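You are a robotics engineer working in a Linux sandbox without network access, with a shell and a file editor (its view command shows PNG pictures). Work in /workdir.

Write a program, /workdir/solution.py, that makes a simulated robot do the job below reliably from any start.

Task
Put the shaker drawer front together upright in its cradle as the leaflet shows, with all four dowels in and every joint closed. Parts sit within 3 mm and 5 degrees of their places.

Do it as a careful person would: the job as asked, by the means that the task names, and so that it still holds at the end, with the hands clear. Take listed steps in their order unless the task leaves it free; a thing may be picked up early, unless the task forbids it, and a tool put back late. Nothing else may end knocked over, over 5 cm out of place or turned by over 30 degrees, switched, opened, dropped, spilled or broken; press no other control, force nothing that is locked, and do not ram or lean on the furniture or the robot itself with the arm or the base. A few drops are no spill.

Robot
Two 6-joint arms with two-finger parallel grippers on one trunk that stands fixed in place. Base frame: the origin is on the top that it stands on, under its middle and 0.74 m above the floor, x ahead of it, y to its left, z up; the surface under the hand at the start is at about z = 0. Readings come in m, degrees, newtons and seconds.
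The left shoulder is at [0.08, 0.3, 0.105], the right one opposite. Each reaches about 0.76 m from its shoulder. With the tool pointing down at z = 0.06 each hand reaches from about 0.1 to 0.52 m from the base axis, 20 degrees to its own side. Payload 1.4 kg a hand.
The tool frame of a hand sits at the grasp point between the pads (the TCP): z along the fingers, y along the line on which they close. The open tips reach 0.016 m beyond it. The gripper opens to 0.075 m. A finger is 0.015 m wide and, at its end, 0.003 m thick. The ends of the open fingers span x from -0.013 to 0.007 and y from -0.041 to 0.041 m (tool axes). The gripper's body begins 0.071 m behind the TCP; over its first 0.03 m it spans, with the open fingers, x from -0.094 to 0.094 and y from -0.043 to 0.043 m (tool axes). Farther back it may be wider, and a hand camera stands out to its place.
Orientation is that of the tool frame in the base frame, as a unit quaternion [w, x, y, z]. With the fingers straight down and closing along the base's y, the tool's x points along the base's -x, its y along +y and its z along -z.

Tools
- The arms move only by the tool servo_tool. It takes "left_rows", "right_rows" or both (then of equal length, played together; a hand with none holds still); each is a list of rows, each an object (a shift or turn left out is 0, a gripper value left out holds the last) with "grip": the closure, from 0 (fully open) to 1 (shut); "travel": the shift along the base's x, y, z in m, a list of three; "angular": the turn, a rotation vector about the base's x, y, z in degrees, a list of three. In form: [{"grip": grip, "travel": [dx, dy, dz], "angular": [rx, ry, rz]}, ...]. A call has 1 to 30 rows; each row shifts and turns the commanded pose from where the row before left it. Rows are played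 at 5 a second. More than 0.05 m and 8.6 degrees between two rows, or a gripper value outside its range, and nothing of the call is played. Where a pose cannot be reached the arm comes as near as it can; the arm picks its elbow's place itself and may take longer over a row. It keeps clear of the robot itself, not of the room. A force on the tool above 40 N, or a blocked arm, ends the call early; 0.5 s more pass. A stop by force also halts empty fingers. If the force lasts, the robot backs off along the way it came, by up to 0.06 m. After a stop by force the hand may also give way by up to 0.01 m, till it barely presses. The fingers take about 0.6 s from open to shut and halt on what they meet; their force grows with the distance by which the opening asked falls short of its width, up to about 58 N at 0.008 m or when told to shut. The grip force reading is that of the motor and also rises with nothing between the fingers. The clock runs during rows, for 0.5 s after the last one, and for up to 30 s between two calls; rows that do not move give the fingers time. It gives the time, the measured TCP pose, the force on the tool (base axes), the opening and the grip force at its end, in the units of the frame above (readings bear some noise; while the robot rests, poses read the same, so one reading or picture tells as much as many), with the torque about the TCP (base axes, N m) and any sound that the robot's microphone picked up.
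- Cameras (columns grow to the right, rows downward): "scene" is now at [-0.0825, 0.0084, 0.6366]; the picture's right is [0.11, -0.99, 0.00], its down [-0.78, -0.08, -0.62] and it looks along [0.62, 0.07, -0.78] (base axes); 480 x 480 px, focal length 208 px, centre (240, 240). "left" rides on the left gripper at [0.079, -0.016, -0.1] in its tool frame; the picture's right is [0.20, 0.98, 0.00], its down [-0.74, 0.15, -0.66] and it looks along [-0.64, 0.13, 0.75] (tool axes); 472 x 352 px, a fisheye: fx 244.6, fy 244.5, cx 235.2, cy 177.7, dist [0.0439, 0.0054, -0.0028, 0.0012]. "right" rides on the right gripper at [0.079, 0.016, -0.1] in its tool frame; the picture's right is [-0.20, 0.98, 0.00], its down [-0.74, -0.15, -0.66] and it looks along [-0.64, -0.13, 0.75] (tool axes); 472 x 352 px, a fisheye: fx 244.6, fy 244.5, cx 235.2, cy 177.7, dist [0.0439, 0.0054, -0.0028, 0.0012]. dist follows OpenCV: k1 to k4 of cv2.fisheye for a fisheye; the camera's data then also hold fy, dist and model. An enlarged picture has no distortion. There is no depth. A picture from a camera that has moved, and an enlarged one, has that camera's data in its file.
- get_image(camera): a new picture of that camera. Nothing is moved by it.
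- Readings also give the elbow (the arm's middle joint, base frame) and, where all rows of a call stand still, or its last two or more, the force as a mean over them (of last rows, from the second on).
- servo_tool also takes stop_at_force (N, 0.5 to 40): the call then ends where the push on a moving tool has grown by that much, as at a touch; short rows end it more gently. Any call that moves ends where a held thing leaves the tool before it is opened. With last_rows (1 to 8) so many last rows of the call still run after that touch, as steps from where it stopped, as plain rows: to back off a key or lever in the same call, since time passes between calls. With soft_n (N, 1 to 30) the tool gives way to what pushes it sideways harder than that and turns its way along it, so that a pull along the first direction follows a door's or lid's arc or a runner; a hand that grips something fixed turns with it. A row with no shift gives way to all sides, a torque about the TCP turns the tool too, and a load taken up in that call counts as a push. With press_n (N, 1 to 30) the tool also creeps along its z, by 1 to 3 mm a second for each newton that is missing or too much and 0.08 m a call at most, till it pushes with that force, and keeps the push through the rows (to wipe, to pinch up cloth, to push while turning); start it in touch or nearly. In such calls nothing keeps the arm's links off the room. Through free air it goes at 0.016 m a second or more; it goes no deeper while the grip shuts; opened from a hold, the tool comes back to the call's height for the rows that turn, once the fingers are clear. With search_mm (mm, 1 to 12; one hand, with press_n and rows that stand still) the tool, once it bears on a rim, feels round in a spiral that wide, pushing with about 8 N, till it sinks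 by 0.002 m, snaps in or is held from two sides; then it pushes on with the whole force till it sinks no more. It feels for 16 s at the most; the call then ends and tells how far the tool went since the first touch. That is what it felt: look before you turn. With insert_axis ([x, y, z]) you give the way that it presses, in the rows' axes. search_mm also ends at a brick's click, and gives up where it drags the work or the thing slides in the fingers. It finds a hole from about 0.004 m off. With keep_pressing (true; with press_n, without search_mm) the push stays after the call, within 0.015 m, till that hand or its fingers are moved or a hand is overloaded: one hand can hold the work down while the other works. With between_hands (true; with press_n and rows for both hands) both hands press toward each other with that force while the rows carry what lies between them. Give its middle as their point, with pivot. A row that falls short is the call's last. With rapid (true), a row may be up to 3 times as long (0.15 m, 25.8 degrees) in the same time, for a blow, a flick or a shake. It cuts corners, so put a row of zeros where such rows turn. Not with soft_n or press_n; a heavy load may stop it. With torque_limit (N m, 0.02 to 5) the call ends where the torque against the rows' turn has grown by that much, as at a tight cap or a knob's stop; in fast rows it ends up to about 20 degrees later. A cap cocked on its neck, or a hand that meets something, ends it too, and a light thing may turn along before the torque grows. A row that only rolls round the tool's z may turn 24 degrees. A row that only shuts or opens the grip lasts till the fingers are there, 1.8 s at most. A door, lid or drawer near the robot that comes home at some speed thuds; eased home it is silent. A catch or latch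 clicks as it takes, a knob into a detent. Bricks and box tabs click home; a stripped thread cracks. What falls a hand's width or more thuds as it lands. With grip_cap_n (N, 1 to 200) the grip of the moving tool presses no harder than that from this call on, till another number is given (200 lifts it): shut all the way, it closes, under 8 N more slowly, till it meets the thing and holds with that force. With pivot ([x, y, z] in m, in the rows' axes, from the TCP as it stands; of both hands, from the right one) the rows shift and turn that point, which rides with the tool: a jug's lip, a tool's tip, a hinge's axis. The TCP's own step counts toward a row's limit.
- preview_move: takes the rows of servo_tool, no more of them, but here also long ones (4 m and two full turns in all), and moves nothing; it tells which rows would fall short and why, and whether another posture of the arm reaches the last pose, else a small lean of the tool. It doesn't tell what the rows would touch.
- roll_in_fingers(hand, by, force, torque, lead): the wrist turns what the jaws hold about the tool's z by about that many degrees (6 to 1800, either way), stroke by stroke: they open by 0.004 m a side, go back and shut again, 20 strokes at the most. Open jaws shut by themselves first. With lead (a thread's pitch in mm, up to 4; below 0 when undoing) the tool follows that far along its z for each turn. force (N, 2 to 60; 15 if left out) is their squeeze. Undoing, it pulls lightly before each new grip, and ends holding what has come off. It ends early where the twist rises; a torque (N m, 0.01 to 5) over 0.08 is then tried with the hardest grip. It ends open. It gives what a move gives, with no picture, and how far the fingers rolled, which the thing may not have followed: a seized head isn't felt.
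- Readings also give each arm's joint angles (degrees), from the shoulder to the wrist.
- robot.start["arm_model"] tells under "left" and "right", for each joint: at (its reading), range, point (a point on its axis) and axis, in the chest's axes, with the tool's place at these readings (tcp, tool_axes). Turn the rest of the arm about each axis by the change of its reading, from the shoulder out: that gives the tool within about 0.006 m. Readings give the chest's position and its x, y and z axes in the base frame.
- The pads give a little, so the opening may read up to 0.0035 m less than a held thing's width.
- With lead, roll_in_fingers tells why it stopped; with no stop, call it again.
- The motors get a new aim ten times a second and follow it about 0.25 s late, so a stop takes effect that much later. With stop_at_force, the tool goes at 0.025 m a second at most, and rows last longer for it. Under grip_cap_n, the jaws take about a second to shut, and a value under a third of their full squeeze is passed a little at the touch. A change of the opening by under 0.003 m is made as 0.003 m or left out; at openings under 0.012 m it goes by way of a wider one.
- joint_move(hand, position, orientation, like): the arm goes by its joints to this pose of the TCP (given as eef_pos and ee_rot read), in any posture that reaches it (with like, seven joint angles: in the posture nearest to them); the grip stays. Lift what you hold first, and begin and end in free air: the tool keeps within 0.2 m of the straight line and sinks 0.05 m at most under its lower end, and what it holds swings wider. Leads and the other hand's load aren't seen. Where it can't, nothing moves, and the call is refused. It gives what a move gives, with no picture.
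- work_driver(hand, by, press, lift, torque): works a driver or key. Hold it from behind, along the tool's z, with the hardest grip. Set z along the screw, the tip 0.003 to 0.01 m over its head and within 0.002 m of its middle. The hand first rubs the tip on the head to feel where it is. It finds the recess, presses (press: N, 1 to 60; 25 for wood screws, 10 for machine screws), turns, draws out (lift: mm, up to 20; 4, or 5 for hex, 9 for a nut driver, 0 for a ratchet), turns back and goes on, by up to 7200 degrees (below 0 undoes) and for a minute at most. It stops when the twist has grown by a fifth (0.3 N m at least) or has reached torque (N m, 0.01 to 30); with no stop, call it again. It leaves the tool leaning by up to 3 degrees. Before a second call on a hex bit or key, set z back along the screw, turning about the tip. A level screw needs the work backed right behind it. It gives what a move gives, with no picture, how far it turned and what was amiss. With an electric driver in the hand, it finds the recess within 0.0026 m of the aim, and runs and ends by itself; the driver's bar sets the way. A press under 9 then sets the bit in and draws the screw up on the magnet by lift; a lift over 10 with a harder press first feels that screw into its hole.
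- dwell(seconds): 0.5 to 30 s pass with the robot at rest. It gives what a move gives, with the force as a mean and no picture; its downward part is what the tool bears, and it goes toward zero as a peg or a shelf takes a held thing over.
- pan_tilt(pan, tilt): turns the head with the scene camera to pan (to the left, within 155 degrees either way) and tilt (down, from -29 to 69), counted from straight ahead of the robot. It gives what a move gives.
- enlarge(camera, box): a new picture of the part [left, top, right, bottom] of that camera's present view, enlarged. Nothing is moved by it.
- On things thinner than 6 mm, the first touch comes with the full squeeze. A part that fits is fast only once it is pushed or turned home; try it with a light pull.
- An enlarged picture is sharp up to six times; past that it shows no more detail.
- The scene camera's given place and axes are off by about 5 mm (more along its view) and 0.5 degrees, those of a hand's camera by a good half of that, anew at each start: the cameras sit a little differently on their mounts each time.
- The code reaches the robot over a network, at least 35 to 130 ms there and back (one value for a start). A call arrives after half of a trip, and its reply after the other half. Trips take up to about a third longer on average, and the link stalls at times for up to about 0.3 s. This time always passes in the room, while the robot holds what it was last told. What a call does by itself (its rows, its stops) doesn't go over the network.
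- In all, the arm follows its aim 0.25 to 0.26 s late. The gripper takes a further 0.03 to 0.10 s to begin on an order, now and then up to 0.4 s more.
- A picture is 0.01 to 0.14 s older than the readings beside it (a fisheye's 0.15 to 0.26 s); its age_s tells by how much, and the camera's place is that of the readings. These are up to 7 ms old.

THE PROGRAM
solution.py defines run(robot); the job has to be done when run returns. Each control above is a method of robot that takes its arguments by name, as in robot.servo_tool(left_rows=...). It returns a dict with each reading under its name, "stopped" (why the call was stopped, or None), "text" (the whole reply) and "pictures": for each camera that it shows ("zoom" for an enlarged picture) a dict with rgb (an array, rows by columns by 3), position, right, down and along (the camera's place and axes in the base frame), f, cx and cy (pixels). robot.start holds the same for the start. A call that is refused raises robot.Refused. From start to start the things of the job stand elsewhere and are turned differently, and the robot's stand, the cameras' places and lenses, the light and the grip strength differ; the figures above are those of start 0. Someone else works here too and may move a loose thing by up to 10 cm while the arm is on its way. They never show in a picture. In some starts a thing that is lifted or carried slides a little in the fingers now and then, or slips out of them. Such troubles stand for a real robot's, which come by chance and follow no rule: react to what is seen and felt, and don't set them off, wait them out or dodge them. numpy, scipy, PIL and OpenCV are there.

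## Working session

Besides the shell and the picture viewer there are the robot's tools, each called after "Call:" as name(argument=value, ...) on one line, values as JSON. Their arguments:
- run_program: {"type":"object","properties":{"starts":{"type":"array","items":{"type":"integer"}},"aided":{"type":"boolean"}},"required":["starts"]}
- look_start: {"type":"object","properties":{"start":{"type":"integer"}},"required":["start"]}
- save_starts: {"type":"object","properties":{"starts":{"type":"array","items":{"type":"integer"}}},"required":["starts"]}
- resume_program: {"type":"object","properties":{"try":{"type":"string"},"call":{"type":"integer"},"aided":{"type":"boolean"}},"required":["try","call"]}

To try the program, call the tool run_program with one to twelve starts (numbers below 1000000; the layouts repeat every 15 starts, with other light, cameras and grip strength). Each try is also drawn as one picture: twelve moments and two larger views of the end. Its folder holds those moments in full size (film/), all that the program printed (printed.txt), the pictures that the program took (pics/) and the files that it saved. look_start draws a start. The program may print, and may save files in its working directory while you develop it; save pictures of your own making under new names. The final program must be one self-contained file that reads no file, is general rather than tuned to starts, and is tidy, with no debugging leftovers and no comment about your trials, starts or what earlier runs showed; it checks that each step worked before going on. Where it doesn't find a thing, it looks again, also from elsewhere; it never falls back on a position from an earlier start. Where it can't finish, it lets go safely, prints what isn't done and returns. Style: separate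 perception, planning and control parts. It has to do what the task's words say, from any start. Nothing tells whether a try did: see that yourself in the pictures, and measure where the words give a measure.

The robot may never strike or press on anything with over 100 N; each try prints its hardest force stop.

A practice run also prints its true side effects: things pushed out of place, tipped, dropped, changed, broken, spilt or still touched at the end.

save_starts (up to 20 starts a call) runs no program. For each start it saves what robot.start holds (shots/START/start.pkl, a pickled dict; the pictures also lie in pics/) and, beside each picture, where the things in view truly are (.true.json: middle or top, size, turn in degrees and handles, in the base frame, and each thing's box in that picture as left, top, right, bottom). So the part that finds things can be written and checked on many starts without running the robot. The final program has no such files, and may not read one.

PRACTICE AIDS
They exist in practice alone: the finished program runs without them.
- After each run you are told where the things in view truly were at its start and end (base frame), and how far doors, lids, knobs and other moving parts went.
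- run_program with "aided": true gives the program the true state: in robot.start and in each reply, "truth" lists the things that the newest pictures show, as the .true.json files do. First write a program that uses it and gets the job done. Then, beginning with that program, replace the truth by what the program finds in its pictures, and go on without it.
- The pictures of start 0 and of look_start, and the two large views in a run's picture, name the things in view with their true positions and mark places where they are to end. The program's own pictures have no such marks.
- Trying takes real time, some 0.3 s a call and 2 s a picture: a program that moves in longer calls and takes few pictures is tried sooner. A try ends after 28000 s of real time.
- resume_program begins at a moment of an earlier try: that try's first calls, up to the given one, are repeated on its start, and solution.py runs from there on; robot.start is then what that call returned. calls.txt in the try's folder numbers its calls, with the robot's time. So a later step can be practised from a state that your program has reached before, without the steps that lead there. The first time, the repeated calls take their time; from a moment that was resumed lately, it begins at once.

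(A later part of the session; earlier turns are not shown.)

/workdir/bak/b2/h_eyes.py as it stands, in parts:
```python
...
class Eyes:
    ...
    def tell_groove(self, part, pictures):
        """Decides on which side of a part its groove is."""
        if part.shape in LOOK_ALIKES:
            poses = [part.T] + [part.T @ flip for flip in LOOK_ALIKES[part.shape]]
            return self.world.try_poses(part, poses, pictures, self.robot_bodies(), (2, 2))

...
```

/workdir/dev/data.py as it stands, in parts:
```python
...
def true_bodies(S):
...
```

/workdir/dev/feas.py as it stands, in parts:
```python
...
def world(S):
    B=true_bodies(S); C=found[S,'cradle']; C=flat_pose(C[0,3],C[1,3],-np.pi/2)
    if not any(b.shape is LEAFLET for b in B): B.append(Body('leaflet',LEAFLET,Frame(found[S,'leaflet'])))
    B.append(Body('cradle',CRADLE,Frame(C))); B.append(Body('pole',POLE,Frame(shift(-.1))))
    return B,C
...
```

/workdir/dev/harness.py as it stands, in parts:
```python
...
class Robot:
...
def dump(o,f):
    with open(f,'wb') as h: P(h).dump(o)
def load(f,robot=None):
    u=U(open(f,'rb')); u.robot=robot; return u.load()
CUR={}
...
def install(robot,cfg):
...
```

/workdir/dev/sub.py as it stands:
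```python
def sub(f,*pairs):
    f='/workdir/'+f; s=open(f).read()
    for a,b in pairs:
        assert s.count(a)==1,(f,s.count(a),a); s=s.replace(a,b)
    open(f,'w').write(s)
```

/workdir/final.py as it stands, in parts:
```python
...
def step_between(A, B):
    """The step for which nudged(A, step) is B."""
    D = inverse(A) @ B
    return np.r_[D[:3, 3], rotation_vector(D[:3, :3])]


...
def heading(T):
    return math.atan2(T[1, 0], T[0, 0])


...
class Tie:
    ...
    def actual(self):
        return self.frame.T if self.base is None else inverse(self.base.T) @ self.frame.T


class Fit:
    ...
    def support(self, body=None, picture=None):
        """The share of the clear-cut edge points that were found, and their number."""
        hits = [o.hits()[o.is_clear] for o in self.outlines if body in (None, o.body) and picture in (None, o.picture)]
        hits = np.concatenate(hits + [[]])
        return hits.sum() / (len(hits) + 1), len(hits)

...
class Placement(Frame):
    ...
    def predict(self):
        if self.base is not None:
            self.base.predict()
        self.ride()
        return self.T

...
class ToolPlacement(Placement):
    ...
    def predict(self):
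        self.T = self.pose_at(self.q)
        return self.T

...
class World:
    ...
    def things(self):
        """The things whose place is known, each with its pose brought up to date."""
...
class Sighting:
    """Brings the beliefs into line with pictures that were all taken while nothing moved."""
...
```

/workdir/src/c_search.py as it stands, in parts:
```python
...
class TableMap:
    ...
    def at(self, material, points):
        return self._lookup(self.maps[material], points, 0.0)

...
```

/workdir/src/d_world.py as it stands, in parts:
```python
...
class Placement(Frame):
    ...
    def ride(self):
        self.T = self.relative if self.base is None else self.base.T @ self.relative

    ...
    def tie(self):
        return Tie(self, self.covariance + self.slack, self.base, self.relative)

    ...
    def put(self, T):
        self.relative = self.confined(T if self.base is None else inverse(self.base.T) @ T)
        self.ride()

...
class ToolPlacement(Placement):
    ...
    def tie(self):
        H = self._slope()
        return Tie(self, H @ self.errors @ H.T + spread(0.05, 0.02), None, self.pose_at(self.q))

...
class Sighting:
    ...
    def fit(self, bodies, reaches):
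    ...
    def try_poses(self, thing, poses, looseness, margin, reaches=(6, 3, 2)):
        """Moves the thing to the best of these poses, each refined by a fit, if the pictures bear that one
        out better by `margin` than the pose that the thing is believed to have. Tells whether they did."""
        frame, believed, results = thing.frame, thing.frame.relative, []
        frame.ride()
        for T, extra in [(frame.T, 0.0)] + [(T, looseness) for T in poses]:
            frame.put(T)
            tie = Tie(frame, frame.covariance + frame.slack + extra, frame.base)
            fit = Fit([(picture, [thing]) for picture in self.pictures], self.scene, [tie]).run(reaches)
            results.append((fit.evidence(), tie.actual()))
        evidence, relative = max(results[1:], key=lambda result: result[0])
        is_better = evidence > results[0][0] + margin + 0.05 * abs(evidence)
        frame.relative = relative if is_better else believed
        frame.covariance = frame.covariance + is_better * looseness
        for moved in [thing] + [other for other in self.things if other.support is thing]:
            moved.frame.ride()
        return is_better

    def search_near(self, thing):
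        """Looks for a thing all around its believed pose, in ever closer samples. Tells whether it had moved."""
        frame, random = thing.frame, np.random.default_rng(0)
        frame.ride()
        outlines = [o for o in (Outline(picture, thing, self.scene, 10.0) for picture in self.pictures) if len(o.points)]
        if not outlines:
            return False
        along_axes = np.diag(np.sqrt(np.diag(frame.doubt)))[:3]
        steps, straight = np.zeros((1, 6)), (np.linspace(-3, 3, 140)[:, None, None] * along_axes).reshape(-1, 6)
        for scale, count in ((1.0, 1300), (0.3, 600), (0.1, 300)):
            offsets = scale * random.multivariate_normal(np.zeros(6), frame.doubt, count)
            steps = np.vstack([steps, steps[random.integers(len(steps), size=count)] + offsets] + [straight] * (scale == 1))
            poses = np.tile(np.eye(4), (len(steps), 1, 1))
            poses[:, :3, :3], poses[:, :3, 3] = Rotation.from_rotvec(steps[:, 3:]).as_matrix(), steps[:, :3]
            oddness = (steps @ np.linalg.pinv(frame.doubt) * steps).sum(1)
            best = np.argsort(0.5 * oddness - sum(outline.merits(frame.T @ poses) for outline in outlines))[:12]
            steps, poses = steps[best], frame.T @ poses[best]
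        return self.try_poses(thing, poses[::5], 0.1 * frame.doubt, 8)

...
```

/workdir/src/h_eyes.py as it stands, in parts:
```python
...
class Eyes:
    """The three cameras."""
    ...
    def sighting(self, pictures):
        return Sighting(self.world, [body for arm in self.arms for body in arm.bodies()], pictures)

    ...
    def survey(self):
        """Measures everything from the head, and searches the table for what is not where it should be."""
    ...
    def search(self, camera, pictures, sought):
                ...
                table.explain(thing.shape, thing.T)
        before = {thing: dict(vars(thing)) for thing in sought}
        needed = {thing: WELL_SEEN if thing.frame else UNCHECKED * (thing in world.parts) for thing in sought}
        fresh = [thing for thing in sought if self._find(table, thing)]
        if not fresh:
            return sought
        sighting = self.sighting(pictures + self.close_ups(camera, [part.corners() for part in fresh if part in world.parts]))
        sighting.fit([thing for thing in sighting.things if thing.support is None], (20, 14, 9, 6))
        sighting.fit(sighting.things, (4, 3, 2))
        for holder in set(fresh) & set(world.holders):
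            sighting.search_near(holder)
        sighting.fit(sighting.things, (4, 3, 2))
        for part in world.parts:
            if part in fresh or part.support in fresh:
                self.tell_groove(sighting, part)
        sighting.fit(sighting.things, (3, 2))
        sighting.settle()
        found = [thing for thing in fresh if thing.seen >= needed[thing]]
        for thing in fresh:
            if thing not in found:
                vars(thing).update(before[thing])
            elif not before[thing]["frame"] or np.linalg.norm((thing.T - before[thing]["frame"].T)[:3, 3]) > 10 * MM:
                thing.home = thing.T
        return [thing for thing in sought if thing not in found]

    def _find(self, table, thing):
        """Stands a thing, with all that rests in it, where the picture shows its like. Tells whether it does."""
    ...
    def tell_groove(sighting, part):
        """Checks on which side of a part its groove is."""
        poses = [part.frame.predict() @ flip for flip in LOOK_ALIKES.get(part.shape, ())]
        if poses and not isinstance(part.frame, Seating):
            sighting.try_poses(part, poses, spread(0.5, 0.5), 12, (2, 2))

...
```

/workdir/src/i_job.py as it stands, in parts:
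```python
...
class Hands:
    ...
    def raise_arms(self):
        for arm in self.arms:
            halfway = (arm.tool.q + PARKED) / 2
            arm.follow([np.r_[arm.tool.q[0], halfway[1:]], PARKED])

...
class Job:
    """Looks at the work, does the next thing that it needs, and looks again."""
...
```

Call:
run_program(starts=[3,8,9,10,11,12,13,14])

```text
start 3: the program ran to its end; ended at 25 s after 21 calls; force stops 0; side effects: none; picture: runs/023_start3/film.png
truly, at the start (base frame, m): grooved rail middle [0.142, -0.084, 0.025], turned -91.0 degrees; grooved rail middle [0.1, -0.559, 0.025], turned -96.0 degrees; middle muntin middle [0.443, 0.144, 0.064], turned -77.0 degrees; end stile middle [0.424, 0.227, 0.064], turned -77.0 degrees; inset panel middle [0.364, -0.588, 0.06], turned -105.0 degrees; wooden dowel middle [0.262, -0.628, 0.025], turned 9.0 degrees; end stile middle [0.462, 0.061, 0.064], turned 103.0 degrees; inset panel middle [0.445, -0.609, 0.06], turned -105.0 degrees; wooden dowel middle [0.268, -0.668, 0.025], turned 9.0 degrees; stile holder middle [0.443, 0.144, 0.01], turned -77.0 degrees; dowel holder middle [0.259, -0.608, 0.01], turned -81.0 degrees; panel holder middle [0.404, -0.598, 0.013], turned -105.0 degrees
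truly, at the end (base frame, m): grooved rail middle [0.142, -0.084, 0.025], turned -91.0 degrees; grooved rail middle [0.1, -0.559, 0.025], turned -96.0 degrees; middle muntin middle [0.443, 0.144, 0.064], turned -77.0 degrees; end stile middle [0.424, 0.227, 0.064], turned -77.0 degrees; inset panel middle [0.364, -0.588, 0.06], turned -105.0 degrees; wooden dowel middle [0.25, -0.549, 0.025], turned 9.0 degrees; wooden dowel middle [0.262, -0.628, 0.025], turned 9.0 degrees; end stile middle [0.462, 0.061, 0.064], turned 103.0 degrees; inset panel middle [0.445, -0.609, 0.06], turned -105.0 degrees; wooden dowel middle [0.256, -0.588, 0.025], turned 9.0 degrees; wooden dowel middle [0.268, -0.668, 0.025], turned 9.0 degrees
  moved dowel holder [-9.5  2.  -0.   0.  -0.  -0.4]
  [12] fit ?rail:0.35 | lea:0.84/130 cra:0.99/229 rai:0.94/257 sti:0.97/73 pan:0.98/50 dow:0.98/52 sti:0.97/39 mun:0.96/48 sti:0.98/50 pan:0.91/21 dow:0.75/23 dow:0.74/18
search scene ['leaflet', 'cradle', 'rail', 'rail', 'stile holder', 'panel holder', 'dowel holder'] not found []
  [20] fit ?rail:0.35 | lea:0.76/92 cra:0.99/143 rai:0.94/125 rai:0.91/10 sti:0.97/59 pan:0.98/47 dow:0.96/51 sti:0.97/39 mun:0.98/48 sti:0.98/48 pan:0.82/10 pan:0.90/20 dow:0.70/22 dow:0.74/18
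  [21] fit ?rail:0.35 | lea:0.76/92 cra:0.99/153 rai:0.94/125 sti:0.97/59 pan:0.98/61 dow:0.98/81 sti:0.97/39 mun:0.98/48 sti:0.98/48 pan:0.85/12 pan:0.90/20 dow:0.69/34 dow:0.72/28
search scene ['rail'] not found ['rail']
leaflet:0.76 cradle:0.99 rail:0.94 rail:0.35 stile holder:0.97 panel holder:0.98 dowel holder:0.98 stile:0.97 muntin:0.98 stile:0.98 panel:0.85 panel:0.90 dowel:0.69 dowel:0.72 dowel:1.00 dowel:1.00
@21 end
50 s real

start 8: the program ran to its end; ended at 22 s after 18 calls; force stops 0; side effects: none; picture: runs/023_start8/film.png
truly, at the start (base frame, m): grooved rail middle [0.291, 0.41, 0.025], turned -93.0 degrees; grooved rail middle [0.156, -0.24, 0.025], turned -93.0 degrees; middle muntin middle [0.473, 0.451, 0.064], turned -107.0 degrees; end stile middle [0.499, 0.532, 0.064], turned -107.0 degrees; inset panel middle [0.498, -0.271, 0.06], turned -85.0 degrees; wooden dowel middle [0.33, -0.23, 0.025], turned -37.0 degrees; wooden dowel middle [0.281, -0.294, 0.025], turned -37.0 degrees; end stile middle [0.448, 0.37, 0.064], turned 73.0 degrees; inset panel middle [0.582, -0.263, 0.06], turned -85.0 degrees; wooden dowel middle [0.306, -0.262, 0.025], turned -37.0 degrees; wooden dowel middle [0.257, -0.326, 0.025], turned -37.0 degrees; dowel holder middle [0.293, -0.278, 0.01], turned -127.0 degrees; panel holder middle [0.54, -0.267, 0.013], turned -85.0 degrees; stile holder middle [0.473, 0.451, 0.01], turned -107.0 degrees; leaflet middle [0.56, 0.077, 0.133], turned -89.0 degrees
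truly, at the end (base frame, m): grooved rail middle [0.291, 0.41, 0.025], turned -93.0 degrees; grooved rail middle [0.156, -0.24, 0.025], turned -93.0 degrees; middle muntin middle [0.473, 0.451, 0.064], turned -107.0 degrees; end stile middle [0.499, 0.532, 0.064], turned -107.0 degrees; inset panel middle [0.498, -0.271, 0.06], turned -85.0 degrees; end stile middle [0.448, 0.37, 0.064], turned 73.0 degrees; inset panel middle [0.582, -0.263, 0.06], turned -85.0 degrees
  moved rail [-7.8 -3.7  0.   0.   0.  -0.4]
  moved stile [-3.8 -1.5  1.9  0.3  0.5 -0. ]
  moved muntin [-2.8 -2.2  3.   0.5  0.3 -0.1]
  moved stile [-2.5 -1.   3.2  0.6  0.6  0.5]
  moved dowel [ 6.8  0.4 -1.1  0.3  1.  -0. ]
  moved dowel [ 6.9 -0.9 -5.4  1.8  0.9 -0.8]
  moved dowel [ 6.8 -1.2 -5.7  1.5  0.6 -0.4]
  moved dowel [ 6.6 -1.5 -4.6  1.4  0.9 -0.9]
  [11] fit | lea:0.83/94 cra:0.99/210 rai:1.00/204 rai:0.52/206 sti:0.99/67 pan:0.97/33 dow:0.67/105 sti:0.97/35 mun:0.97/70 sti:0.79/70 pan:0.94/16 pan:0.82/10 dow:0.74/22 dow:0.77/12 dow:0.77/12 dow:0.83/11
search scene ['leaflet', 'cradle', 'rail', 'rail', 'stile holder', 'panel holder', 'dowel holder'] not found []
  [18] fit | lea:0.78/72 cra:0.99/113 rai:0.99/85 rai:0.56/96 sti:0.96/27 pan:0.97/33 dow:0.67/48 sti:0.94/15 mun:0.93/28 sti:0.77/30 pan:0.94/16 pan:0.82/10 dow:0.80/9
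leaflet:0.78 cradle:0.99 rail:0.99 rail:0.56 stile holder:0.96 panel holder:0.97 dowel holder:0.67 stile:0.94 muntin:0.93 stile:0.77 panel:0.94 panel:1.00 dowel:0.74 dowel:0.77 dowel:0.77 dowel:1.00
@18 end
52 s real

start 9: the program ran to its end; ended at 20 s after 18 calls; force stops 0; side effects: none; picture: runs/023_start9/film.png
truly, at the start (base frame, m): grooved rail middle [0.222, 0.351, 0.025], turned -91.0 degrees; grooved rail middle [0.178, -0.104, 0.025], turned -78.0 degrees; middle muntin middle [0.399, 0.429, 0.064], turned -74.0 degrees; end stile middle [0.375, 0.51, 0.064], turned -74.0 degrees; inset panel middle [0.414, -0.268, 0.06], turned -82.0 degrees; wooden dowel middle [0.301, -0.237, 0.025], turned 6.0 degrees; wooden dowel middle [0.309, -0.316, 0.025], turned 6.0 degrees; end stile middle [0.423, 0.347, 0.064], turned 106.0 degrees; inset panel middle [0.499, -0.256, 0.06], turned -82.0 degrees; wooden dowel middle [0.305, -0.277, 0.025], turned 6.0 degrees; wooden dowel middle [0.313, -0.356, 0.025], turned 6.0 degrees; panel holder middle [0.457, -0.262, 0.013], turned -82.0 degrees; dowel holder middle [0.307, -0.296, 0.01], turned -84.0 degrees; stile holder middle [0.399, 0.429, 0.01], turned -74.0 degrees; leaflet middle [0.597, 0.146, 0.133], turned -87.0 degrees
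truly, at the end (base frame, m): grooved rail middle [0.222, 0.351, 0.025], turned -91.0 degrees; grooved rail middle [0.178, -0.104, 0.025], turned -78.0 degrees; middle muntin middle [0.399, 0.429, 0.064], turned -74.0 degrees; end stile middle [0.375, 0.51, 0.064], turned -74.0 degrees; inset panel middle [0.414, -0.268, 0.06], turned -82.0 degrees; end stile middle [0.423, 0.347, 0.064], turned 106.0 degrees; inset panel middle [0.499, -0.256, 0.06], turned -82.0 degrees
  moved rail [ 4.9 -6.   0.   0.   0.1  0.3]
  [11] fit | lea:0.85/96 cra:0.99/258 rai:0.86/254 rai:0.98/237 sti:0.94/113 pan:0.93/29 dow:0.99/87 sti:0.99/82 mun:0.97/68 sti:0.85/67 pan:0.86/34 pan:0.97/30 dow:0.63/26 dow:0.69/25 dow:0.80/19 dow:0.80/9
search scene ['leaflet', 'cradle', 'rail', 'rail', 'stile holder', 'panel holder', 'dowel holder'] not found []
  [18] fit | lea:0.79/75 cra:0.98/137 rai:0.83/123 rai:0.97/105 sti:0.92/48 pan:0.95/21 dow:0.98/51 sti:0.97/37 mun:0.95/36 sti:0.86/35 pan:0.93/27 pan:0.94/30 dow:0.62/12 dow:0.62/12 dow:0.69/12 dow:0.80/9
leaflet:0.79 cradle:0.98 rail:0.83 rail:0.97 stile holder:0.92 panel holder:0.95 dowel holder:0.98 stile:0.97 muntin:0.95 stile:0.86 panel:0.93 panel:0.94 dowel:0.62 dowel:0.62 dowel:0.69 dowel:1.00
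@18 end
50 s real

start 10: the program ran to its end; ended at 22 s after 18 calls; force stops 0; side effects: none; picture: runs/023_start10/film.png
truly, at the start (base frame, m): grooved rail middle [0.253, 0.324, 0.025], turned -96.0 degrees; grooved rail middle [0.192, -0.14, 0.025], turned -71.0 degrees; middle muntin middle [0.426, 0.377, 0.064], turned -69.0 degrees; end stile middle [0.395, 0.457, 0.064], turned -69.0 degrees; inset panel middle [0.475, -0.297, 0.06], turned -104.0 degrees; wooden dowel middle [0.32, -0.211, 0.025], turned 20.0 degrees; wooden dowel middle [0.348, -0.286, 0.025], turned 20.0 degrees; end stile middle [0.456, 0.298, 0.064], turned 111.0 degrees; inset panel middle [0.557, -0.318, 0.06], turned -104.0 degrees; wooden dowel middle [0.334, -0.249, 0.025], turned 20.0 degrees; wooden dowel middle [0.361, -0.324, 0.025], turned 20.0 degrees; dowel holder middle [0.341, -0.267, 0.01], turned -70.0 degrees; stile holder middle [0.426, 0.377, 0.01], turned -69.0 degrees; panel holder middle [0.516, -0.307, 0.013], turned -104.0 degrees; leaflet middle [0.619, 0.06, 0.133], turned -90.0 degrees
truly, at the end (base frame, m): grooved rail middle [0.253, 0.324, 0.025], turned -96.0 degrees; grooved rail middle [0.192, -0.14, 0.025], turned -71.0 degrees; middle muntin middle [0.426, 0.377, 0.064], turned -69.0 degrees; end stile middle [0.395, 0.457, 0.064], turned -69.0 degrees; inset panel middle [0.475, -0.297, 0.06], turned -104.0 degrees; end stile middle [0.456, 0.298, 0.064], turned 111.0 degrees; inset panel middle [0.557, -0.318, 0.06], turned -104.0 degrees
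  moved stile holder [-2.   9.1 -0.   0.1 -0.1 -3.7]
  [11] fit | lea:0.80/103 cra:0.98/217 rai:0.96/225 rai:0.83/188 sti:0.96/81 pan:0.97/60 dow:0.96/108 sti:0.99/81 mun:0.97/68 sti:0.95/64 pan:0.85/19 pan:0.90/28 dow:0.65/30 dow:0.69/28 dow:0.65/25 dow:0.90/20
search scene ['leaflet', 'cradle', 'rail', 'rail', 'stile holder', 'panel holder', 'dowel holder'] not found []
  [18] fit | lea:0.76/86 cra:0.98/125 rai:0.94/111 rai:0.96/88 sti:0.93/40 pan:0.97/38 dow:0.98/51 sti:0.97/37 mun:0.91/34 sti:0.97/35 pan:0.89/17 pan:0.90/28 dow:0.57/13 dow:0.62/12 dow:0.64/10
leaflet:0.76 cradle:0.98 rail:0.94 rail:0.96 stile holder:0.93 panel holder:0.97 dowel holder:0.98 stile:0.97 muntin:0.91 stile:0.97 panel:0.89 panel:0.90 dowel:0.57 dowel:0.62 dowel:0.65 dowel:0.90
@18 end
47 s real

start 11: the program ran to its end; ended at 20 s after 18 calls; force stops 0; side effects: none; picture: runs/023_start11/film.png
truly, at the start (base frame, m): grooved rail middle [0.319, 0.348, 0.025], turned -102.0 degrees; grooved rail middle [0.254, -0.225, 0.025], turned -85.0 degrees; middle muntin middle [0.523, 0.456, 0.064], turned -84.0 degrees; end stile middle [0.514, 0.54, 0.064], turned -84.0 degrees; inset panel middle [0.413, -0.307, 0.06], turned -98.0 degrees; wooden dowel middle [0.33, -0.222, 0.025], turned -2.0 degrees; wooden dowel middle [0.328, -0.302, 0.025], turned -2.0 degrees; end stile middle [0.531, 0.371, 0.064], turned 96.0 degrees; inset panel middle [0.496, -0.319, 0.06], turned -98.0 degrees; wooden dowel middle [0.329, -0.262, 0.025], turned -2.0 degrees; wooden dowel middle [0.327, -0.342, 0.025], turned -2.0 degrees; dowel holder middle [0.328, -0.282, 0.01], turned -92.0 degrees; panel holder middle [0.455, -0.313, 0.013], turned -98.0 degrees;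 stile holder middle [0.523, 0.456, 0.01], turned -84.0 degrees; leaflet middle [0.588, 0.011, 0.133], turned -86.0 degrees
truly, at the end (base frame, m): grooved rail middle [0.319, 0.348, 0.025], turned -102.0 degrees; grooved rail middle [0.254, -0.225, 0.025], turned -85.0 degrees; middle muntin middle [0.523, 0.456, 0.064], turned -84.0 degrees; end stile middle [0.514, 0.54, 0.064], turned -84.0 degrees; inset panel middle [0.413, -0.307, 0.06], turned -98.0 degrees; end stile middle [0.531, 0.371, 0.064], turned 96.0 degrees; inset panel middle [0.496, -0.319, 0.06], turned -98.0 degrees; wooden dowel middle [0.327, -0.342, 0.025], turned -2.0 degrees
  [11] fit | lea:0.84/129 cra:0.97/229 rai:0.95/232 rai:0.88/228 sti:0.95/95 pan:0.97/62 dow:0.65/94 sti:0.98/50 mun:0.55/63 sti:0.82/66 pan:0.93/39 pan:0.90/38 dow:0.61/30 dow:0.60/29 dow:0.63/26 dow:0.82/21
search scene ['leaflet', 'cradle', 'rail', 'rail', 'stile holder', 'panel holder', 'dowel holder'] not found []
  [18] fit | lea:0.80/85 cra:0.98/139 rai:0.94/103 rai:0.85/109 sti:0.90/39 pan:0.97/29 dow:0.62/46 sti:0.96/27 mun:0.64/38 sti:0.79/42 pan:0.85/19 pan:0.91/31 dow:0.60/14 dow:0.50/13 dow:0.62/12 dow:0.73/10
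leaflet:0.80 cradle:0.98 rail:0.94 rail:0.85 stile holder:0.90 panel holder:0.97 dowel holder:0.62 stile:0.96 muntin:0.64 stile:0.79 panel:0.85 panel:0.91 dowel:0.60 dowel:0.50 dowel:0.62 dowel:0.82
@18 end
45 s real

start 12: the program ran to its end; ended at 19 s after 18 calls; force stops 0; side effects: none; picture: runs/023_start12/film.png
truly, at the start (base frame, m): grooved rail middle [0.14, 0.248, 0.025], turned -94.0 degrees; grooved rail middle [0.21, -0.263, 0.025], turned -84.0 degrees; middle muntin middle [0.423, 0.476, 0.064], turned -121.0 degrees; end stile middle [0.466, 0.549, 0.064], turned -121.0 degrees; inset panel middle [0.412, -0.258, 0.06], turned -87.0 degrees; wooden dowel middle [0.298, -0.22, 0.025], turned 2.0 degrees; wooden dowel middle [0.301, -0.3, 0.025], turned 2.0 degrees; end stile middle [0.379, 0.403, 0.064], turned 59.0 degrees; inset panel middle [0.496, -0.253, 0.06], turned -87.0 degrees; wooden dowel middle [0.299, -0.26, 0.025], turned 2.0 degrees; wooden dowel middle [0.302, -0.34, 0.025], turned 2.0 degrees; panel holder middle [0.454, -0.255, 0.013], turned -87.0 degrees; dowel holder middle [0.3, -0.28, 0.01], turned -88.0 degrees; stile holder middle [0.423, 0.476, 0.01], turned -121.0 degrees; leaflet middle [0.548, 0.073, 0.133], turned -90.0 degrees
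truly, at the end (base frame, m): grooved rail middle [0.14, 0.248, 0.025], turned -94.0 degrees; grooved rail middle [0.21, -0.263, 0.025], turned -84.0 degrees; middle muntin middle [0.423, 0.476, 0.064], turned -121.0 degrees; end stile middle [0.466, 0.549, 0.064], turned -121.0 degrees; inset panel middle [0.412, -0.258, 0.06], turned -87.0 degrees; end stile middle [0.379, 0.403, 0.064], turned 59.0 degrees; inset panel middle [0.496, -0.253, 0.06], turned -87.0 degrees
  moved rail [-2.8 -5.6  0.1 -0.1  0.1 -0.1]
  [11] fit | lea:0.78/88 cra:0.99/167 rai:0.97/162 rai:0.90/81 sti:0.99/69 pan:0.98/45 dow:0.81/72 sti:0.95/18 mun:0.91/22 sti:0.98/43 pan:0.91/22 pan:0.81/31 dow:0.57/13 dow:0.54/12 dow:0.54/12 dow:0.84/24
search scene ['leaflet', 'cradle', 'rail', 'rail', 'stile holder', 'panel holder', 'dowel holder'] not found []
  [18] fit | lea:0.78/88 cra:0.99/137 rai:0.95/80 rai:0.86/35 sti:0.98/41 pan:0.96/45 dow:0.82/54 sti:0.94/17 mun:0.91/22 sti:0.96/27 pan:0.96/22 pan:0.81/31 dow:0.57/13 dow:0.54/12 dow:0.54/12 dow:0.73/10
leaflet:0.78 cradle:0.99 rail:0.95 rail:0.86 stile holder:0.98 panel holder:0.96 dowel holder:0.82 stile:0.94 muntin:0.91 stile:0.96 panel:0.96 panel:0.81 dowel:0.57 dowel:0.54 dowel:0.54 dowel:0.84
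@18 end
46 s real

start 13: the program ran to its end; ended at 19 s after 18 calls; force stops 0; side effects: none; picture: runs/023_start13/film.png
truly, at the start (base frame, m): grooved rail middle [0.208, 0.342, 0.025], turned -100.0 degrees; grooved rail middle [0.153, -0.159, 0.025], turned -92.0 degrees; middle muntin middle [0.495, 0.423, 0.064], turned -77.0 degrees; end stile middle [0.476, 0.506, 0.064], turned -77.0 degrees; inset panel middle [0.441, -0.313, 0.06], turned -72.0 degrees; wooden dowel middle [0.242, -0.234, 0.025], turned 3.0 degrees; end stile middle [0.513, 0.34, 0.064], turned 103.0 degrees; inset panel middle [0.521, -0.287, 0.06], turned -72.0 degrees; wooden dowel middle [0.24, -0.194, 0.025], turned 3.0 degrees; wooden dowel middle [0.244, -0.274, 0.025], turned 3.0 degrees; panel holder middle [0.481, -0.3, 0.013], turned -72.0 degrees; dowel holder middle [0.241, -0.214, 0.01], turned -87.0 degrees; stile holder middle [0.495, 0.423, 0.01], turned -77.0 degrees; leaflet middle [0.535, 0.051, 0.133], turned -87.0 degrees
truly, at the end (base frame, m): grooved rail middle [0.208, 0.342, 0.025], turned -100.0 degrees; grooved rail middle [0.153, -0.159, 0.025], turned -92.0 degrees; middle muntin middle [0.495, 0.423, 0.064], turned -77.0 degrees; end stile middle [0.476, 0.506, 0.064], turned -77.0 degrees; inset panel middle [0.441, -0.313, 0.06], turned -72.0 degrees; end stile middle [0.513, 0.34, 0.064], turned 103.0 degrees; inset panel middle [0.521, -0.287, 0.06], turned -72.0 degrees
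  moved rail [-1.7 -4.9  0.  -0.1  0.1 -0. ]
  [11] fit | lea:0.83/87 cra:0.99/232 rai:1.00/228 rai:0.98/167 sti:0.96/77 pan:0.98/62 dow:0.99/106 sti:0.94/32 mun:0.90/30 sti:0.92/24 pan:0.96/26 pan:0.88/16 dow:0.56/17 dow:0.71/16 dow:0.62/15 dow:0.64/13
search scene ['leaflet', 'cradle', 'rail', 'rail', 'stile holder', 'panel holder', 'dowel holder'] not found []
  [18] fit | lea:0.79/72 cra:0.98/118 rai:0.98/93 rai:0.99/77 sti:0.95/39 pan:0.97/35 dow:0.98/50 sti:0.97/32 mun:0.90/30 sti:0.92/25 pan:0.96/24 pan:0.88/16
leaflet:0.79 cradle:0.98 rail:0.98 rail:0.99 stile holder:0.95 panel holder:0.97 dowel holder:0.98 stile:0.97 muntin:0.90 stile:0.92 panel:0.96 panel:0.88 dowel:0.56 dowel:0.71 dowel:0.62 dowel:0.64
@18 end
43 s real

start 14: the program ran to its end; ended at 22 s after 20 calls; force stops 0; side effects: none; picture: runs/023_start14/film.png
truly, at the start (base frame, m): grooved rail middle [0.253, 0.374, 0.025], turned -97.0 degrees; grooved rail middle [0.197, -0.259, 0.025], turned -99.0 degrees; middle muntin middle [0.485, 0.454, 0.064], turned -93.0 degrees; end stile middle [0.49, 0.539, 0.064], turned -93.0 degrees; inset panel middle [0.498, -0.297, 0.06], turned -81.0 degrees; wooden dowel middle [0.318, -0.255, 0.025], turned -15.0 degrees; wooden dowel middle [0.298, -0.332, 0.025], turned -15.0 degrees; end stile middle [0.48, 0.369, 0.064], turned 87.0 degrees; inset panel middle [0.581, -0.283, 0.06], turned -81.0 degrees; wooden dowel middle [0.308, -0.294, 0.025], turned -15.0 degrees; wooden dowel middle [0.287, -0.371, 0.025], turned -15.0 degrees; dowel holder middle [0.303, -0.313, 0.01], turned -105.0 degrees; panel holder middle [0.54, -0.29, 0.013], turned -81.0 degrees; stile holder middle [0.485, 0.454, 0.01], turned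 -93.0 degrees; leaflet middle [0.577, 0.074, 0.133], turned -95.0 degrees
truly, at the end (base frame, m): grooved rail middle [0.253, 0.374, 0.025], turned -97.0 degrees; grooved rail middle [0.197, -0.259, 0.025], turned -99.0 degrees; middle muntin middle [0.485, 0.454, 0.064], turned -93.0 degrees; end stile middle [0.49, 0.539, 0.064], turned -93.0 degrees; inset panel middle [0.498, -0.297, 0.06], turned -81.0 degrees; wooden dowel middle [0.318, -0.255, 0.025], turned -15.0 degrees; wooden dowel middle [0.298, -0.332, 0.025], turned -15.0 degrees; end stile middle [0.48, 0.369, 0.064], turned 87.0 degrees; inset panel middle [0.581, -0.283, 0.06], turned -81.0 degrees; wooden dowel middle [0.308, -0.294, 0.025], turned -15.0 degrees; wooden dowel middle [0.287, -0.371, 0.025], turned -15.0 degrees
  moved rail [ 2.6 -4.7  0.   0.1  0.  -0.3]
  [11] fit ?dowel holder:0.11 ?dowel:0.48 | lea:0.79/100 cra:0.99/202 rai:0.99/219 rai:1.00/214 sti:0.99/95 pan:0.98/55 sti:0.93/41 mun:0.98/50 sti:0.98/56 pan:0.95/19 pan:0.77/12 dow:0.58/23 dow:0.61/22 dow:0.78/22
search scene ['leaflet', 'cradle', 'rail', 'rail', 'stile holder', 'panel holder', 'dowel holder'] not found []
  moved dowel [-1.9 -1.3 -7.7  1.7 -1.2 -0.4]
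  moved dowel [-0.6 -0.4 -9.1  0.5 -0.   0. ]
  moved dowel [-1.  -1.3 -7.5  0.4 -0.4 -1.1]
  moved dowel [-1.1 -1.1 -8.   0.1  0.2 -0.1]
  [20] fit ?dowel holder:0.03 | lea:0.81/76 cra:0.98/153 rai:0.96/96 rai:1.00/266 sti:0.98/41 pan:0.97/30 sti:0.92/25 mun:0.97/30 sti:0.97/34 pan:0.95/20 pan:0.92/12 dow:0.73/47 dow:0.71/44 dow:0.80/43 dow:0.83/28
  moved dowel [ 2.   1.3  8.4 -0.4  0.6 -1.2]
  moved dowel [ 1.4  1.   8.  -1.4  0.5 -0.8]
  moved dowel [ 0.7  0.7  8.3 -0.8  0.7  0.4]
  [20] fit | lea:0.81/76 cra:0.98/153 rai:0.96/96 rai:1.00/266 sti:0.95/41 pan:0.96/27 dow:0.99/235 sti:0.92/25 mun:0.97/30 sti:0.97/34 pan:0.95/21 pan:0.92/11 dow:0.77/52 dow:0.78/50 dow:0.80/53 dow:0.51/36
search scene ['dowel holder'] not found []
leaflet:0.81 cradle:0.98 rail:0.96 rail:1.00 stile holder:0.95 panel holder:0.96 dowel holder:0.99 stile:0.92 muntin:0.97 stile:0.97 panel:0.95 panel:0.92 dowel:0.77 dowel:0.78 dowel:0.80 dowel:0.51
@20 end
62 s real
```

```bash
cd /workdir/dev; cat > surveys.py <<'EOF'
"""offline surveys of all layouts from the recorded pictures -> dev/jobs/S.pkl"""
import os; os.environ['OMP_NUM_THREADS']='1'; os.environ['OPENBLAS_NUM_THREADS']='1'
import harness as H, pickle, glob, sys, time
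from i_job import *
from data import true_bodies
class Fake:
    def __init__(s,S):
        s.start,s.L=pickle.load(open(sorted(glob.glob(f'/workdir/runs/02[23]_start{S}/all.pkl'))[-1],'rb')); s.used=set()
    def servo_tool(s,**k): return s.L.pop(0)[2]
    def get_image(s,**k): return s.L[0][2]
    def enlarge(s,camera,box):
        c=[(np.abs(np.array(l[1]['box'])-box).sum(),i) for i,l in enumerate(s.L) if l[0]=='enlarge']; return s.L[min(c)[1]][2]
def make(S):
    f=Fake(S); r=H.Robot(f); job=Job(r); job.hands.raise_arms()
    if os.environ.get('DRAW'):
        os.makedirs(f'/tmp/sv{S}',exist_ok=True); os.chdir(f'/tmp/sv{S}'); H.CUR['job']=job; H.install(r,{'replay':1})
    t=time.time(); job.eyes.survey(); s=f'{S} {time.time()-t:.0f}s '; tb=true_bodies(S)
    for th in job.world.things():
        c=[b for b in tb if b.shape is th.shape]
        if c and th.shape is not LEAFLET:
            b=min(c,key=lambda b:np.linalg.norm(b.T[:3,3]-th.T[:3,3])); e=(th.T[:3,3]-b.T[:3,3])*1000
            if th.support is None: s+=f'{th.name[:3]} {e[0]:.0f},{e[1]:.0f},{(heading(th.T)-heading(b.T)+np.pi/2)%np.pi/DEG-90:.0f}° {th.seen:.2f} | '
            else:
                d=min(np.linalg.norm(th.frame.relative[:3,3]-at[:3,3]) for *_,at in CONTENTS[th.support.shape])
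                if d>2*MM: s+=f' OFF {th.name} {d/MM:.0f}'
            if th.shape is RAIL and b.T[2,2]*th.T[2,2]<0 or th.shape is STILE and b.T[:3,0]@th.T[:3,0]<0: s+=f' WRONG {th.name} '
        if th.seen<.5 or th.seen<.7 and th.shape is not DOWEL: s+=f' ?{th.name}:{th.seen:.2f} '
    s+=' MISSING '+str([t.name for t in job.world.everything if not t.frame])
    print(s,flush=True); os.makedirs('/workdir/dev/jobs',exist_ok=True); H.dump(job,f'/workdir/dev/jobs/{S}.pkl')
if __name__=='__main__':
    if os.environ.get('DRAW'):
        fi=Eyes._find
        def _find(s,t,th):
            r=fi(s,t,th); print('find',th.name,r and (th.T[:3,3]/MM,heading(th.T)/DEG)); return r
        Eyes._find=_find
        tp=Sighting.try_poses
        def try_poses(s,th,poses,*a):
            if th.support is None: print('try',th.name,[step_between(th.frame.predict(),T)[[0,1,5]]/STEP_UNITS[[0,1,5]] for T in poses])
            return tp(s,th,poses,*a)
        Sighting.try_poses=try_poses
    for S in sys.argv[1:]: make(int(S))
EOF
(DRAW=1 python surveys.py 14 > /tmp/s1.txt 2>&1 &) ; DRAW=1 python surveys.py 8 > /tmp/s2.txt 2>&1; sleep 3; cat /tmp/s1.txt /tmp/s2.txt
```

```text
find leaflet (array([570.4,  78.4, 132. ]), -95.14321850082754)
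find cradle (array([384.4,  64.6,   0. ]), -89.55028686693487)
find rail (array([259.6, 378.4,  25. ]), -96.20171823398773)
find rail (array([ 203.8, -260.6,   25. ]), -99.00121539766296)
find stile holder (array([487.7, 457.6,   0. ]), -92.78282725811414)
find panel holder (array([ 550.1, -289.1,    0. ]), -75.5013403823171)
find dowel holder (array([ 315.8, -316.8,    0. ]), -105.01997346136152)
try panel holder [array([-3.8, -2. , -5.8]), array([-3.9, -1.9, -5.8]), array([-3.4, -1.9, -5.9])]
try dowel holder [array([-4.5, -7.5,  0.4]), array([-4.2, -7.4,  0.3]), array([-4.7, -7.7,  0.8])]
try stile holder [array([ 0. , -0.5,  0. ]), array([ 0.2, -0.6, -0. ]), array([ 0.3, -0.8, -0. ])]
try rail [array([ 0.,  0., -0.])]
try rail [array([ 0.,  0., -0.])]
try rail [array([ 2.5, -5.1, -0.3]), array([ 3.6, -5.2, -0.3]), array([ 3.7, -5.1, -0.2])]
  moved rail [ 2.6 -4.7  0.   0.1  0.  -0.3]
try dowel holder [array([-4.5, -8.5,  0.1]), array([-4.3, -8.1, -0.1]), array([-4.2, -8.1, -0.1])]
  [11] fit ?dowel holder:0.11 ?dowel:0.48 | lea:0.79/100 cra:0.99/202 rai:0.99/219 rai:1.00/214 sti:0.99/95 pan:0.98/55 sti:0.93/41 mun:0.98/50 sti:0.98/56 pan:0.95/19 pan:0.77/12 dow:0.58/23 dow:0.61/22 dow:0.78/22
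search scene ['leaflet', 'cradle', 'rail', 'rail', 'stile holder', 'panel holder', 'dowel holder'] not found []
14 10s rai 2,2,0° 0.99 | rai 5,2,-0° 1.00 | sti 2,4,0° 0.98 | pan 6,3,1° 0.98 | dow 12,-3,-0° 0.11 |  ?dowel holder:0.11  ?dowel:0.48  MISSING []
find leaflet (array([545.4,  84. , 132. ]), -89.19000367223366)
find cradle (array([382.2,  67.8,   0. ]), -89.55028686693487)
find rail (array([292.2, 403.8,  25. ]), -91.72252277210734)
find rail (array([ 164.5, -150. ,   25. ]), -91.72252277210734)
find stile holder (array([470.7, 447.1,   0. ]), -106.53947911014662)
find panel holder (array([ 546. , -261.3,    0. ]), -84.46822206568264)
find dowel holder (array([ 305.2, -274.2,    0. ]), -121.68220158105896)
try panel holder [array([1.4, 0.4, 0.6]), array([1.2, 0.3, 0.4]), array([1. , 0.4, 0.9])]
try dowel holder [array([ 4.9, -2.1, -4.8]), array([ 4.7, -2.2, -4.8]), array([ 5. , -2.1, -4.4])]
try stile holder [array([-6.8, -1. , -0.1]), array([-6.9, -0.6,  0.1]), array([-6.6, -0.7, -0.2])]
try rail [array([ 0.,  0., -0.])]
try rail [array([ 0.,  0., -0.])]
try rail [array([-6.9, -4.2, -0.3]), array([-7.2, -4.4, -0.5]), array([-6.6, -3.8, -0.3])]
  moved rail [-7.8 -3.7  0.   0.   0.  -0.4]
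  moved stile [-3.8 -1.5  1.9  0.3  0.5 -0. ]
  moved muntin [-2.8 -2.2  3.   0.5  0.3 -0.1]
  moved stile [-2.5 -1.   3.2  0.6  0.6  0.5]
  moved dowel [ 6.8  0.4 -1.1  0.3  1.  -0. ]
  moved dowel [ 6.9 -0.9 -5.4  1.8  0.9 -0.8]
  moved dowel [ 6.8 -1.2 -5.7  1.5  0.6 -0.4]
  moved dowel [ 6.6 -1.5 -4.6  1.4  0.9 -0.9]
  [11] fit | lea:0.83/94 cra:0.99/210 rai:1.00/204 rai:0.52/206 sti:0.99/67 pan:0.97/33 dow:0.67/105 sti:0.97/35 mun:0.97/70 sti:0.79/70 pan:0.94/16 pan:0.82/10 dow:0.74/22 dow:0.77/12 dow:0.77/12 dow:0.83/11
search scene ['leaflet', 'cradle', 'rail', 'rail', 'stile holder', 'panel holder', 'dowel holder'] not found []
8 9s rai -2,1,1° 1.00 | rai 10,90,1° 0.52 |  ?rail:0.52 sti -1,3,0° 0.99 | pan 8,4,1° 0.97 | dow 12,7,0° 0.67 |  ?dowel holder:0.67  WRONG stile  OFF dowel 7 OFF dowel 9 OFF dowel 9 OFF dowel 8 MISSING []
```

View /tmp/sv8/fits/0011.jpg

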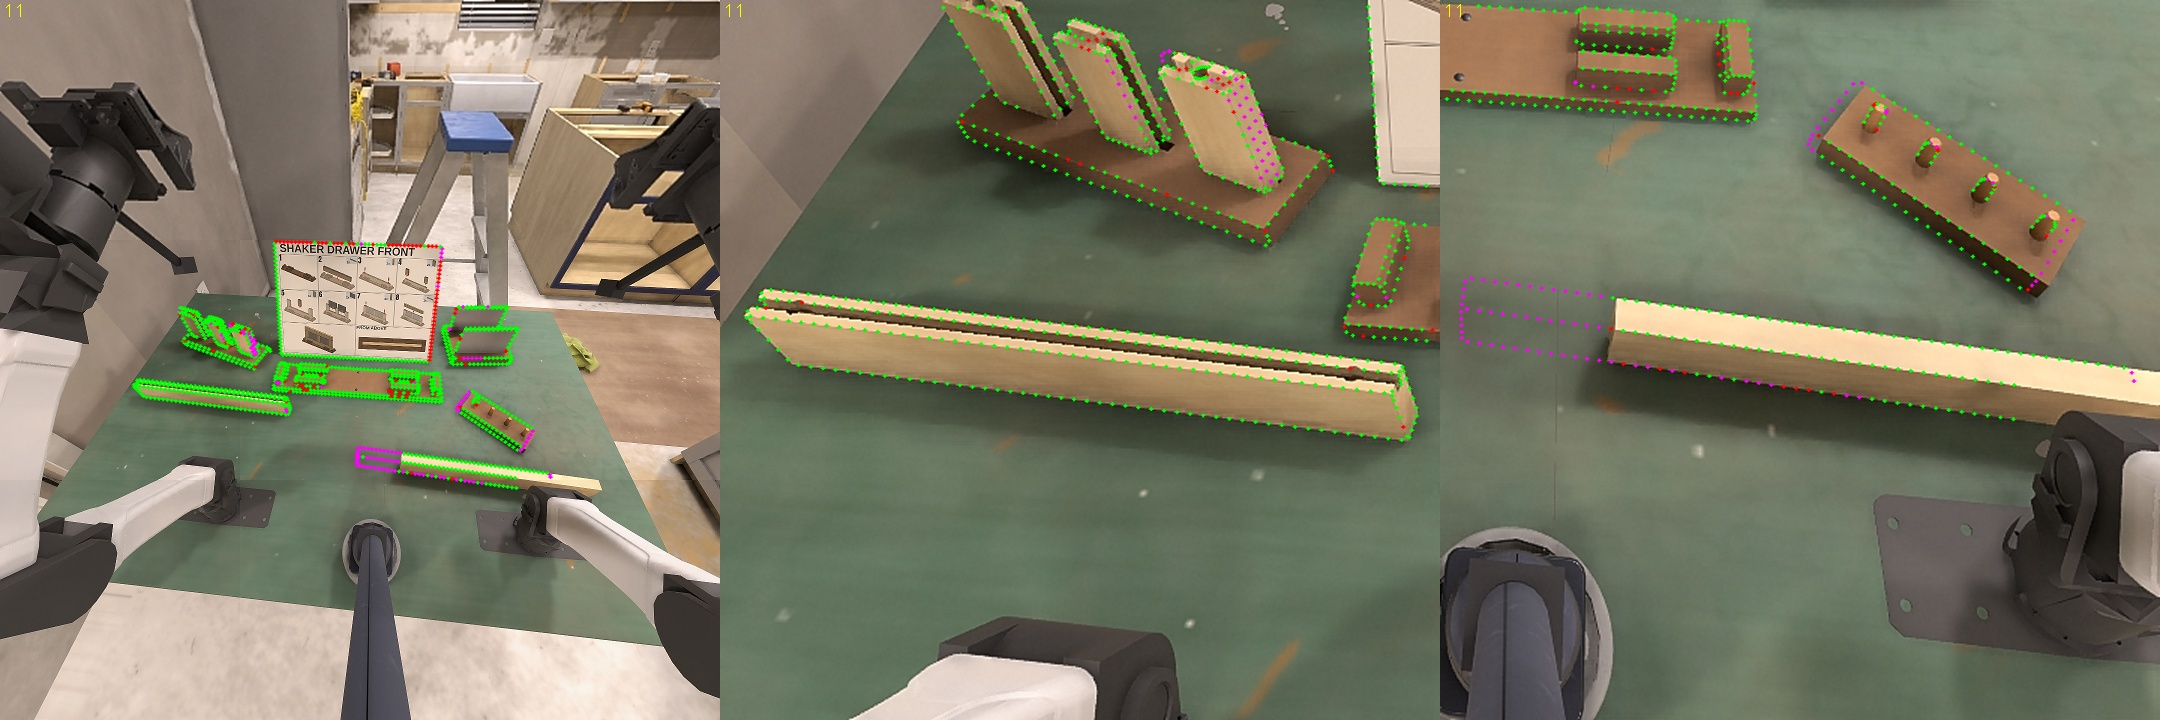

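```bash
cd /workdir; cat > /tmp/e1.py <<'EOF'
from sub import sub
sub('src/h_eyes.py',
('''        sighting.fit(sighting.things, (4, 3, 2))
        for holder in set(fresh) & set(world.holders):
            sighting.search_near(holder)
        sighting.fit(sighting.things, (4, 3, 2))
        for part in world.parts:
''','''        for thing in fresh:
            if thing in world.holders + world.parts:
                sighting.search_near(thing)
        sighting.fit(sighting.things, (4, 3, 2))
        for thing in fresh:
            thing.frame.put(thing.T)
        for part in world.parts:
'''),
('''[part.frame.predict() @ flip for flip''','''[part.T @ flip for flip'''))
sub('src/d_world.py',
('''            results.append((fit.evidence(), tie.actual()))
        evidence, relative = max(results[1:], key=lambda result: result[0])
        is_better = evidence > results[0][0] + margin + 0.05 * abs(evidence)
        frame.relative = relative if is_better else believed
        frame.covariance = frame.covariance + is_better * looseness
        for moved in [thing] + [other for other in self.things if other.support is thing]:
            moved.frame.ride()
        return is_better
''','''            results.append((fit.evidence(), frame.T))
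        evidence, T = max(results[1:], key=lambda result: result[0])
        is_better = evidence > results[0][0] + margin + 0.05 * abs(evidence)
        if is_better:
            frame.put(T)
            frame.covariance = frame.covariance + looseness
        else:
            frame.relative, frame.T = believed, results[0][1]
        for other in self.things:
            if other.support is thing:
                other.frame.ride()
        return is_better
'''),
('''            steps = np.vstack([steps, steps[random.integers(len(steps), size=count)] + offsets] + [straight] * (scale == 1))
''','''            steps = np.vstack([steps, steps[random.integers(len(steps), size=count)] + offsets]
                              + [steps[0] + straight] * (scale > 0.1))
'''))
EOF
PYTHONPATH=dev:. python /tmp/e1.py; cd dev;  (python surveys.py 0 1 2 3 4 5 6 7 > /tmp/s1.txt 2>&1 &) ; python surveys.py 8 9 10 11 12 13 14 > /tmp/s2.txt 2>&1; sleep 15; cat /tmp/s1.txt /tmp/s2.txt
```

```text
0 11s rai -5,-0,0° 0.96 | rai -4,-1,0° 0.93 | sti -6,-0,-0° 0.96 | pan -3,-0,1° 0.92 | dow -3,-1,-0° 0.98 |  MISSING []
1 9s rai 0,-1,1° 1.00 | rai -5,-1,1° 1.00 | sti -5,1,1° 0.99 | pan 2,0,0° 0.98 | dow 1,-1,0° 0.99 |  MISSING []
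2 8s rai -3,-3,0° 0.90 | rai -2,-2,0° 0.99 | sti -2,-2,-1° 0.96 | pan -3,-4,0° 0.98 | dow -4,-3,-1° 0.99 |  MISSING []
3 10s rai 2,-2,-0° 0.95 | rai -3,-21,-0° 0.35 |  WRONG rail  ?rail:0.35 sti 4,-5,-1° 0.97 | pan -0,-6,-0° 0.98 | dow -1,-4,-1° 0.98 |  MISSING []
4 10s rai -3,3,-0° 0.95 | rai 1,2,-1° 0.99 | sti 3,1,-1° 0.97 | pan -3,-0,-1° 0.98 | dow -4,2,-0° 0.99 |  MISSING []
5 9s rai -6,4,-1° 0.85 | rai -1,4,-1° 0.99 | sti 1,2,-0° 0.99 | pan -6,1,-1° 0.94 | dow -7,2,-0° 0.94 |  MISSING []
6 9s rai -5,4,0° 0.98 | rai 1,3,0° 0.93 | sti -6,6,1° 0.99 | pan 2,6,0° 0.98 | dow 1,3,1° 0.99 |  MISSING []
7 12s rai 6,2,0° 0.97 | rai 10,2,0° 0.96 | sti 5,5,0° 0.98 | pan 12,4,0° 0.97 | dow 11,2,0° 0.99 |  MISSING []
8 10s rai -1,2,1° 1.00 | rai 7,0,0° 0.87 | sti -1,5,0° 0.99 | pan 8,5,1° 0.97 | dow 8,2,0° 0.99 |  MISSING []
9 10s rai 4,2,-0° 0.86 | rai 2,2,-0° 0.98 | sti 2,3,1° 0.94 | pan 6,3,0° 0.91 | dow 5,2,0° 0.99 |  ?panel:0.60  MISSING []
10 12s rai 2,-2,0° 0.96 | rai 3,-2,-0° 0.98 | sti 4,-2,-0° 0.96 | pan 3,-3,-0° 0.97 | dow 2,-3,0° 0.97 |  MISSING []
11 11s rai -1,4,1° 0.95 | rai 5,4,0° 0.88 | sti -1,6,0° 0.93 | pan 7,5,0° 0.96 | dow 6,4,1° 0.65 |  ?dowel holder:0.65  MISSING []
12 9s rai -5,-4,0° 0.97 | rai 88,-290,84° 0.92 | sti -5,-4,0° 0.98 | pan -5,-5,-0° 0.95 | dow -5,-4,-1° 0.81 |  MISSING []
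13 8s rai -7,-1,-0° 1.00 | rai -8,-1,-0° 0.99 | sti -6,-1,-0° 0.96 | pan -7,-2,0° 0.98 | dow -7,-1,-1° 0.99 |  MISSING []
14 10s rai 0,3,0° 0.99 | rai 4,3,-0° 1.00 | sti 0,5,0° 0.97 | pan 5,4,1° 0.96 | dow 5,3,0° 0.98 |  MISSING []
```

```bash
cd /workdir/dev; DRAW=1 python surveys.py 12 11 2>&1 | grep -v '^try'; ls /tmp/sv12/fits /tmp/sv11/fits
```

```text
find leaflet (array([525.8,  64.4, 132. ]), -90.71291909350185)
find cradle (array([372.2,  58.4,   0. ]), -90.04008675754714)
find rail (array([139.4, 241.4,  25. ]), -93.5888542145575)
find rail (array([ 248.6, -556. ,   25. ]), 2.153948783135815)
find stile holder (array([417. , 468.3,   0. ]), -121.39666311034165)
find panel holder (array([ 445.7, -259.3,    0. ]), -87.22726258364126)
find dowel holder (array([ 291. , -283.2,    0. ]), -90.8570795596187)
  moved rail [-2.5 -5.4  0.  -0.1  0.  -0.2]
  moved rail [46.6  0.9 -0.  -0.   0.  -2.4]
  [11] fit | lea:0.77/89 cra:0.99/138 rai:0.97/162 rai:0.92/87 sti:0.98/62 pan:0.95/40 dow:0.81/72 sti:0.95/18 mun:0.91/22 sti:0.98/43 pan:0.91/22 pan:0.81/31 dow:0.57/13 dow:0.54/12 dow:0.62/12 dow:0.85/25
search scene ['leaflet', 'cradle', 'rail', 'rail', 'stile holder', 'panel holder', 'dowel holder'] not found []
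12 9s rai -5,-4,0° 0.97 | rai 88,-290,84° 0.92 | sti -5,-4,0° 0.98 | pan -5,-5,-0° 0.95 | dow -5,-4,-1° 0.81 |  MISSING []
find leaflet (array([577.8,  14.4, 132. ]), -84.20591683899227)
find cradle (array([382.2,  63.6,   0. ]), -90.20335338775122)
find rail (array([320.4, 354.6,  25. ]), -101.05417998435814)
find rail (array([ 258. , -227.4,   25. ]), -86.12352844475684)
find stile holder (array([517.9, 464.8,   0. ]), -82.87803792465077)
find panel holder (array([ 463.3, -313.2,    0. ]), -96.19414426700679)
find dowel holder (array([ 342.3, -282.1,    0. ]), -90.8570795596187)
  moved dowel holder [-3.3 -8.4 -0.   0.   0.1 -0.2]
  moved dowel holder [-3.3 -8.4 -0.   0.   0.1 -0.2]
  [11] fit | lea:0.84/129 cra:0.97/229 rai:0.95/232 rai:0.88/234 sti:0.93/104 pan:0.96/44 dow:0.65/94 sti:0.98/50 mun:0.97/63 sti:0.98/65 pan:0.93/39 pan:0.90/38 dow:0.61/30 dow:0.60/29 dow:0.63/26 dow:0.82/21
  [11] fit | lea:0.84/129 cra:0.97/229 rai:0.95/232 rai:0.88/234 sti:0.93/104 pan:0.96/44 dow:0.65/94 sti:0.98/50 mun:0.97/63 sti:0.98/65 pan:0.93/39 pan:0.90/38 dow:0.61/30 dow:0.60/29 dow:0.63/26 dow:0.82/21
search scene ['leaflet', 'cradle', 'rail', 'rail', 'stile holder', 'panel holder', 'dowel holder'] not found []
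search scene ['leaflet', 'cradle', 'rail', 'rail', 'stile holder', 'panel holder', 'dowel holder'] not found []
11 10s rai -1,4,1° 0.95 | rai 5,4,0° 0.88 | sti -1,6,0° 0.93 | pan 7,5,0° 0.96 | dow 6,4,1° 0.65 |  ?dowel holder:0.65  MISSING []
/tmp/sv11/fits:
0011.jpg

/tmp/sv12/fits:
0011.jpg
```

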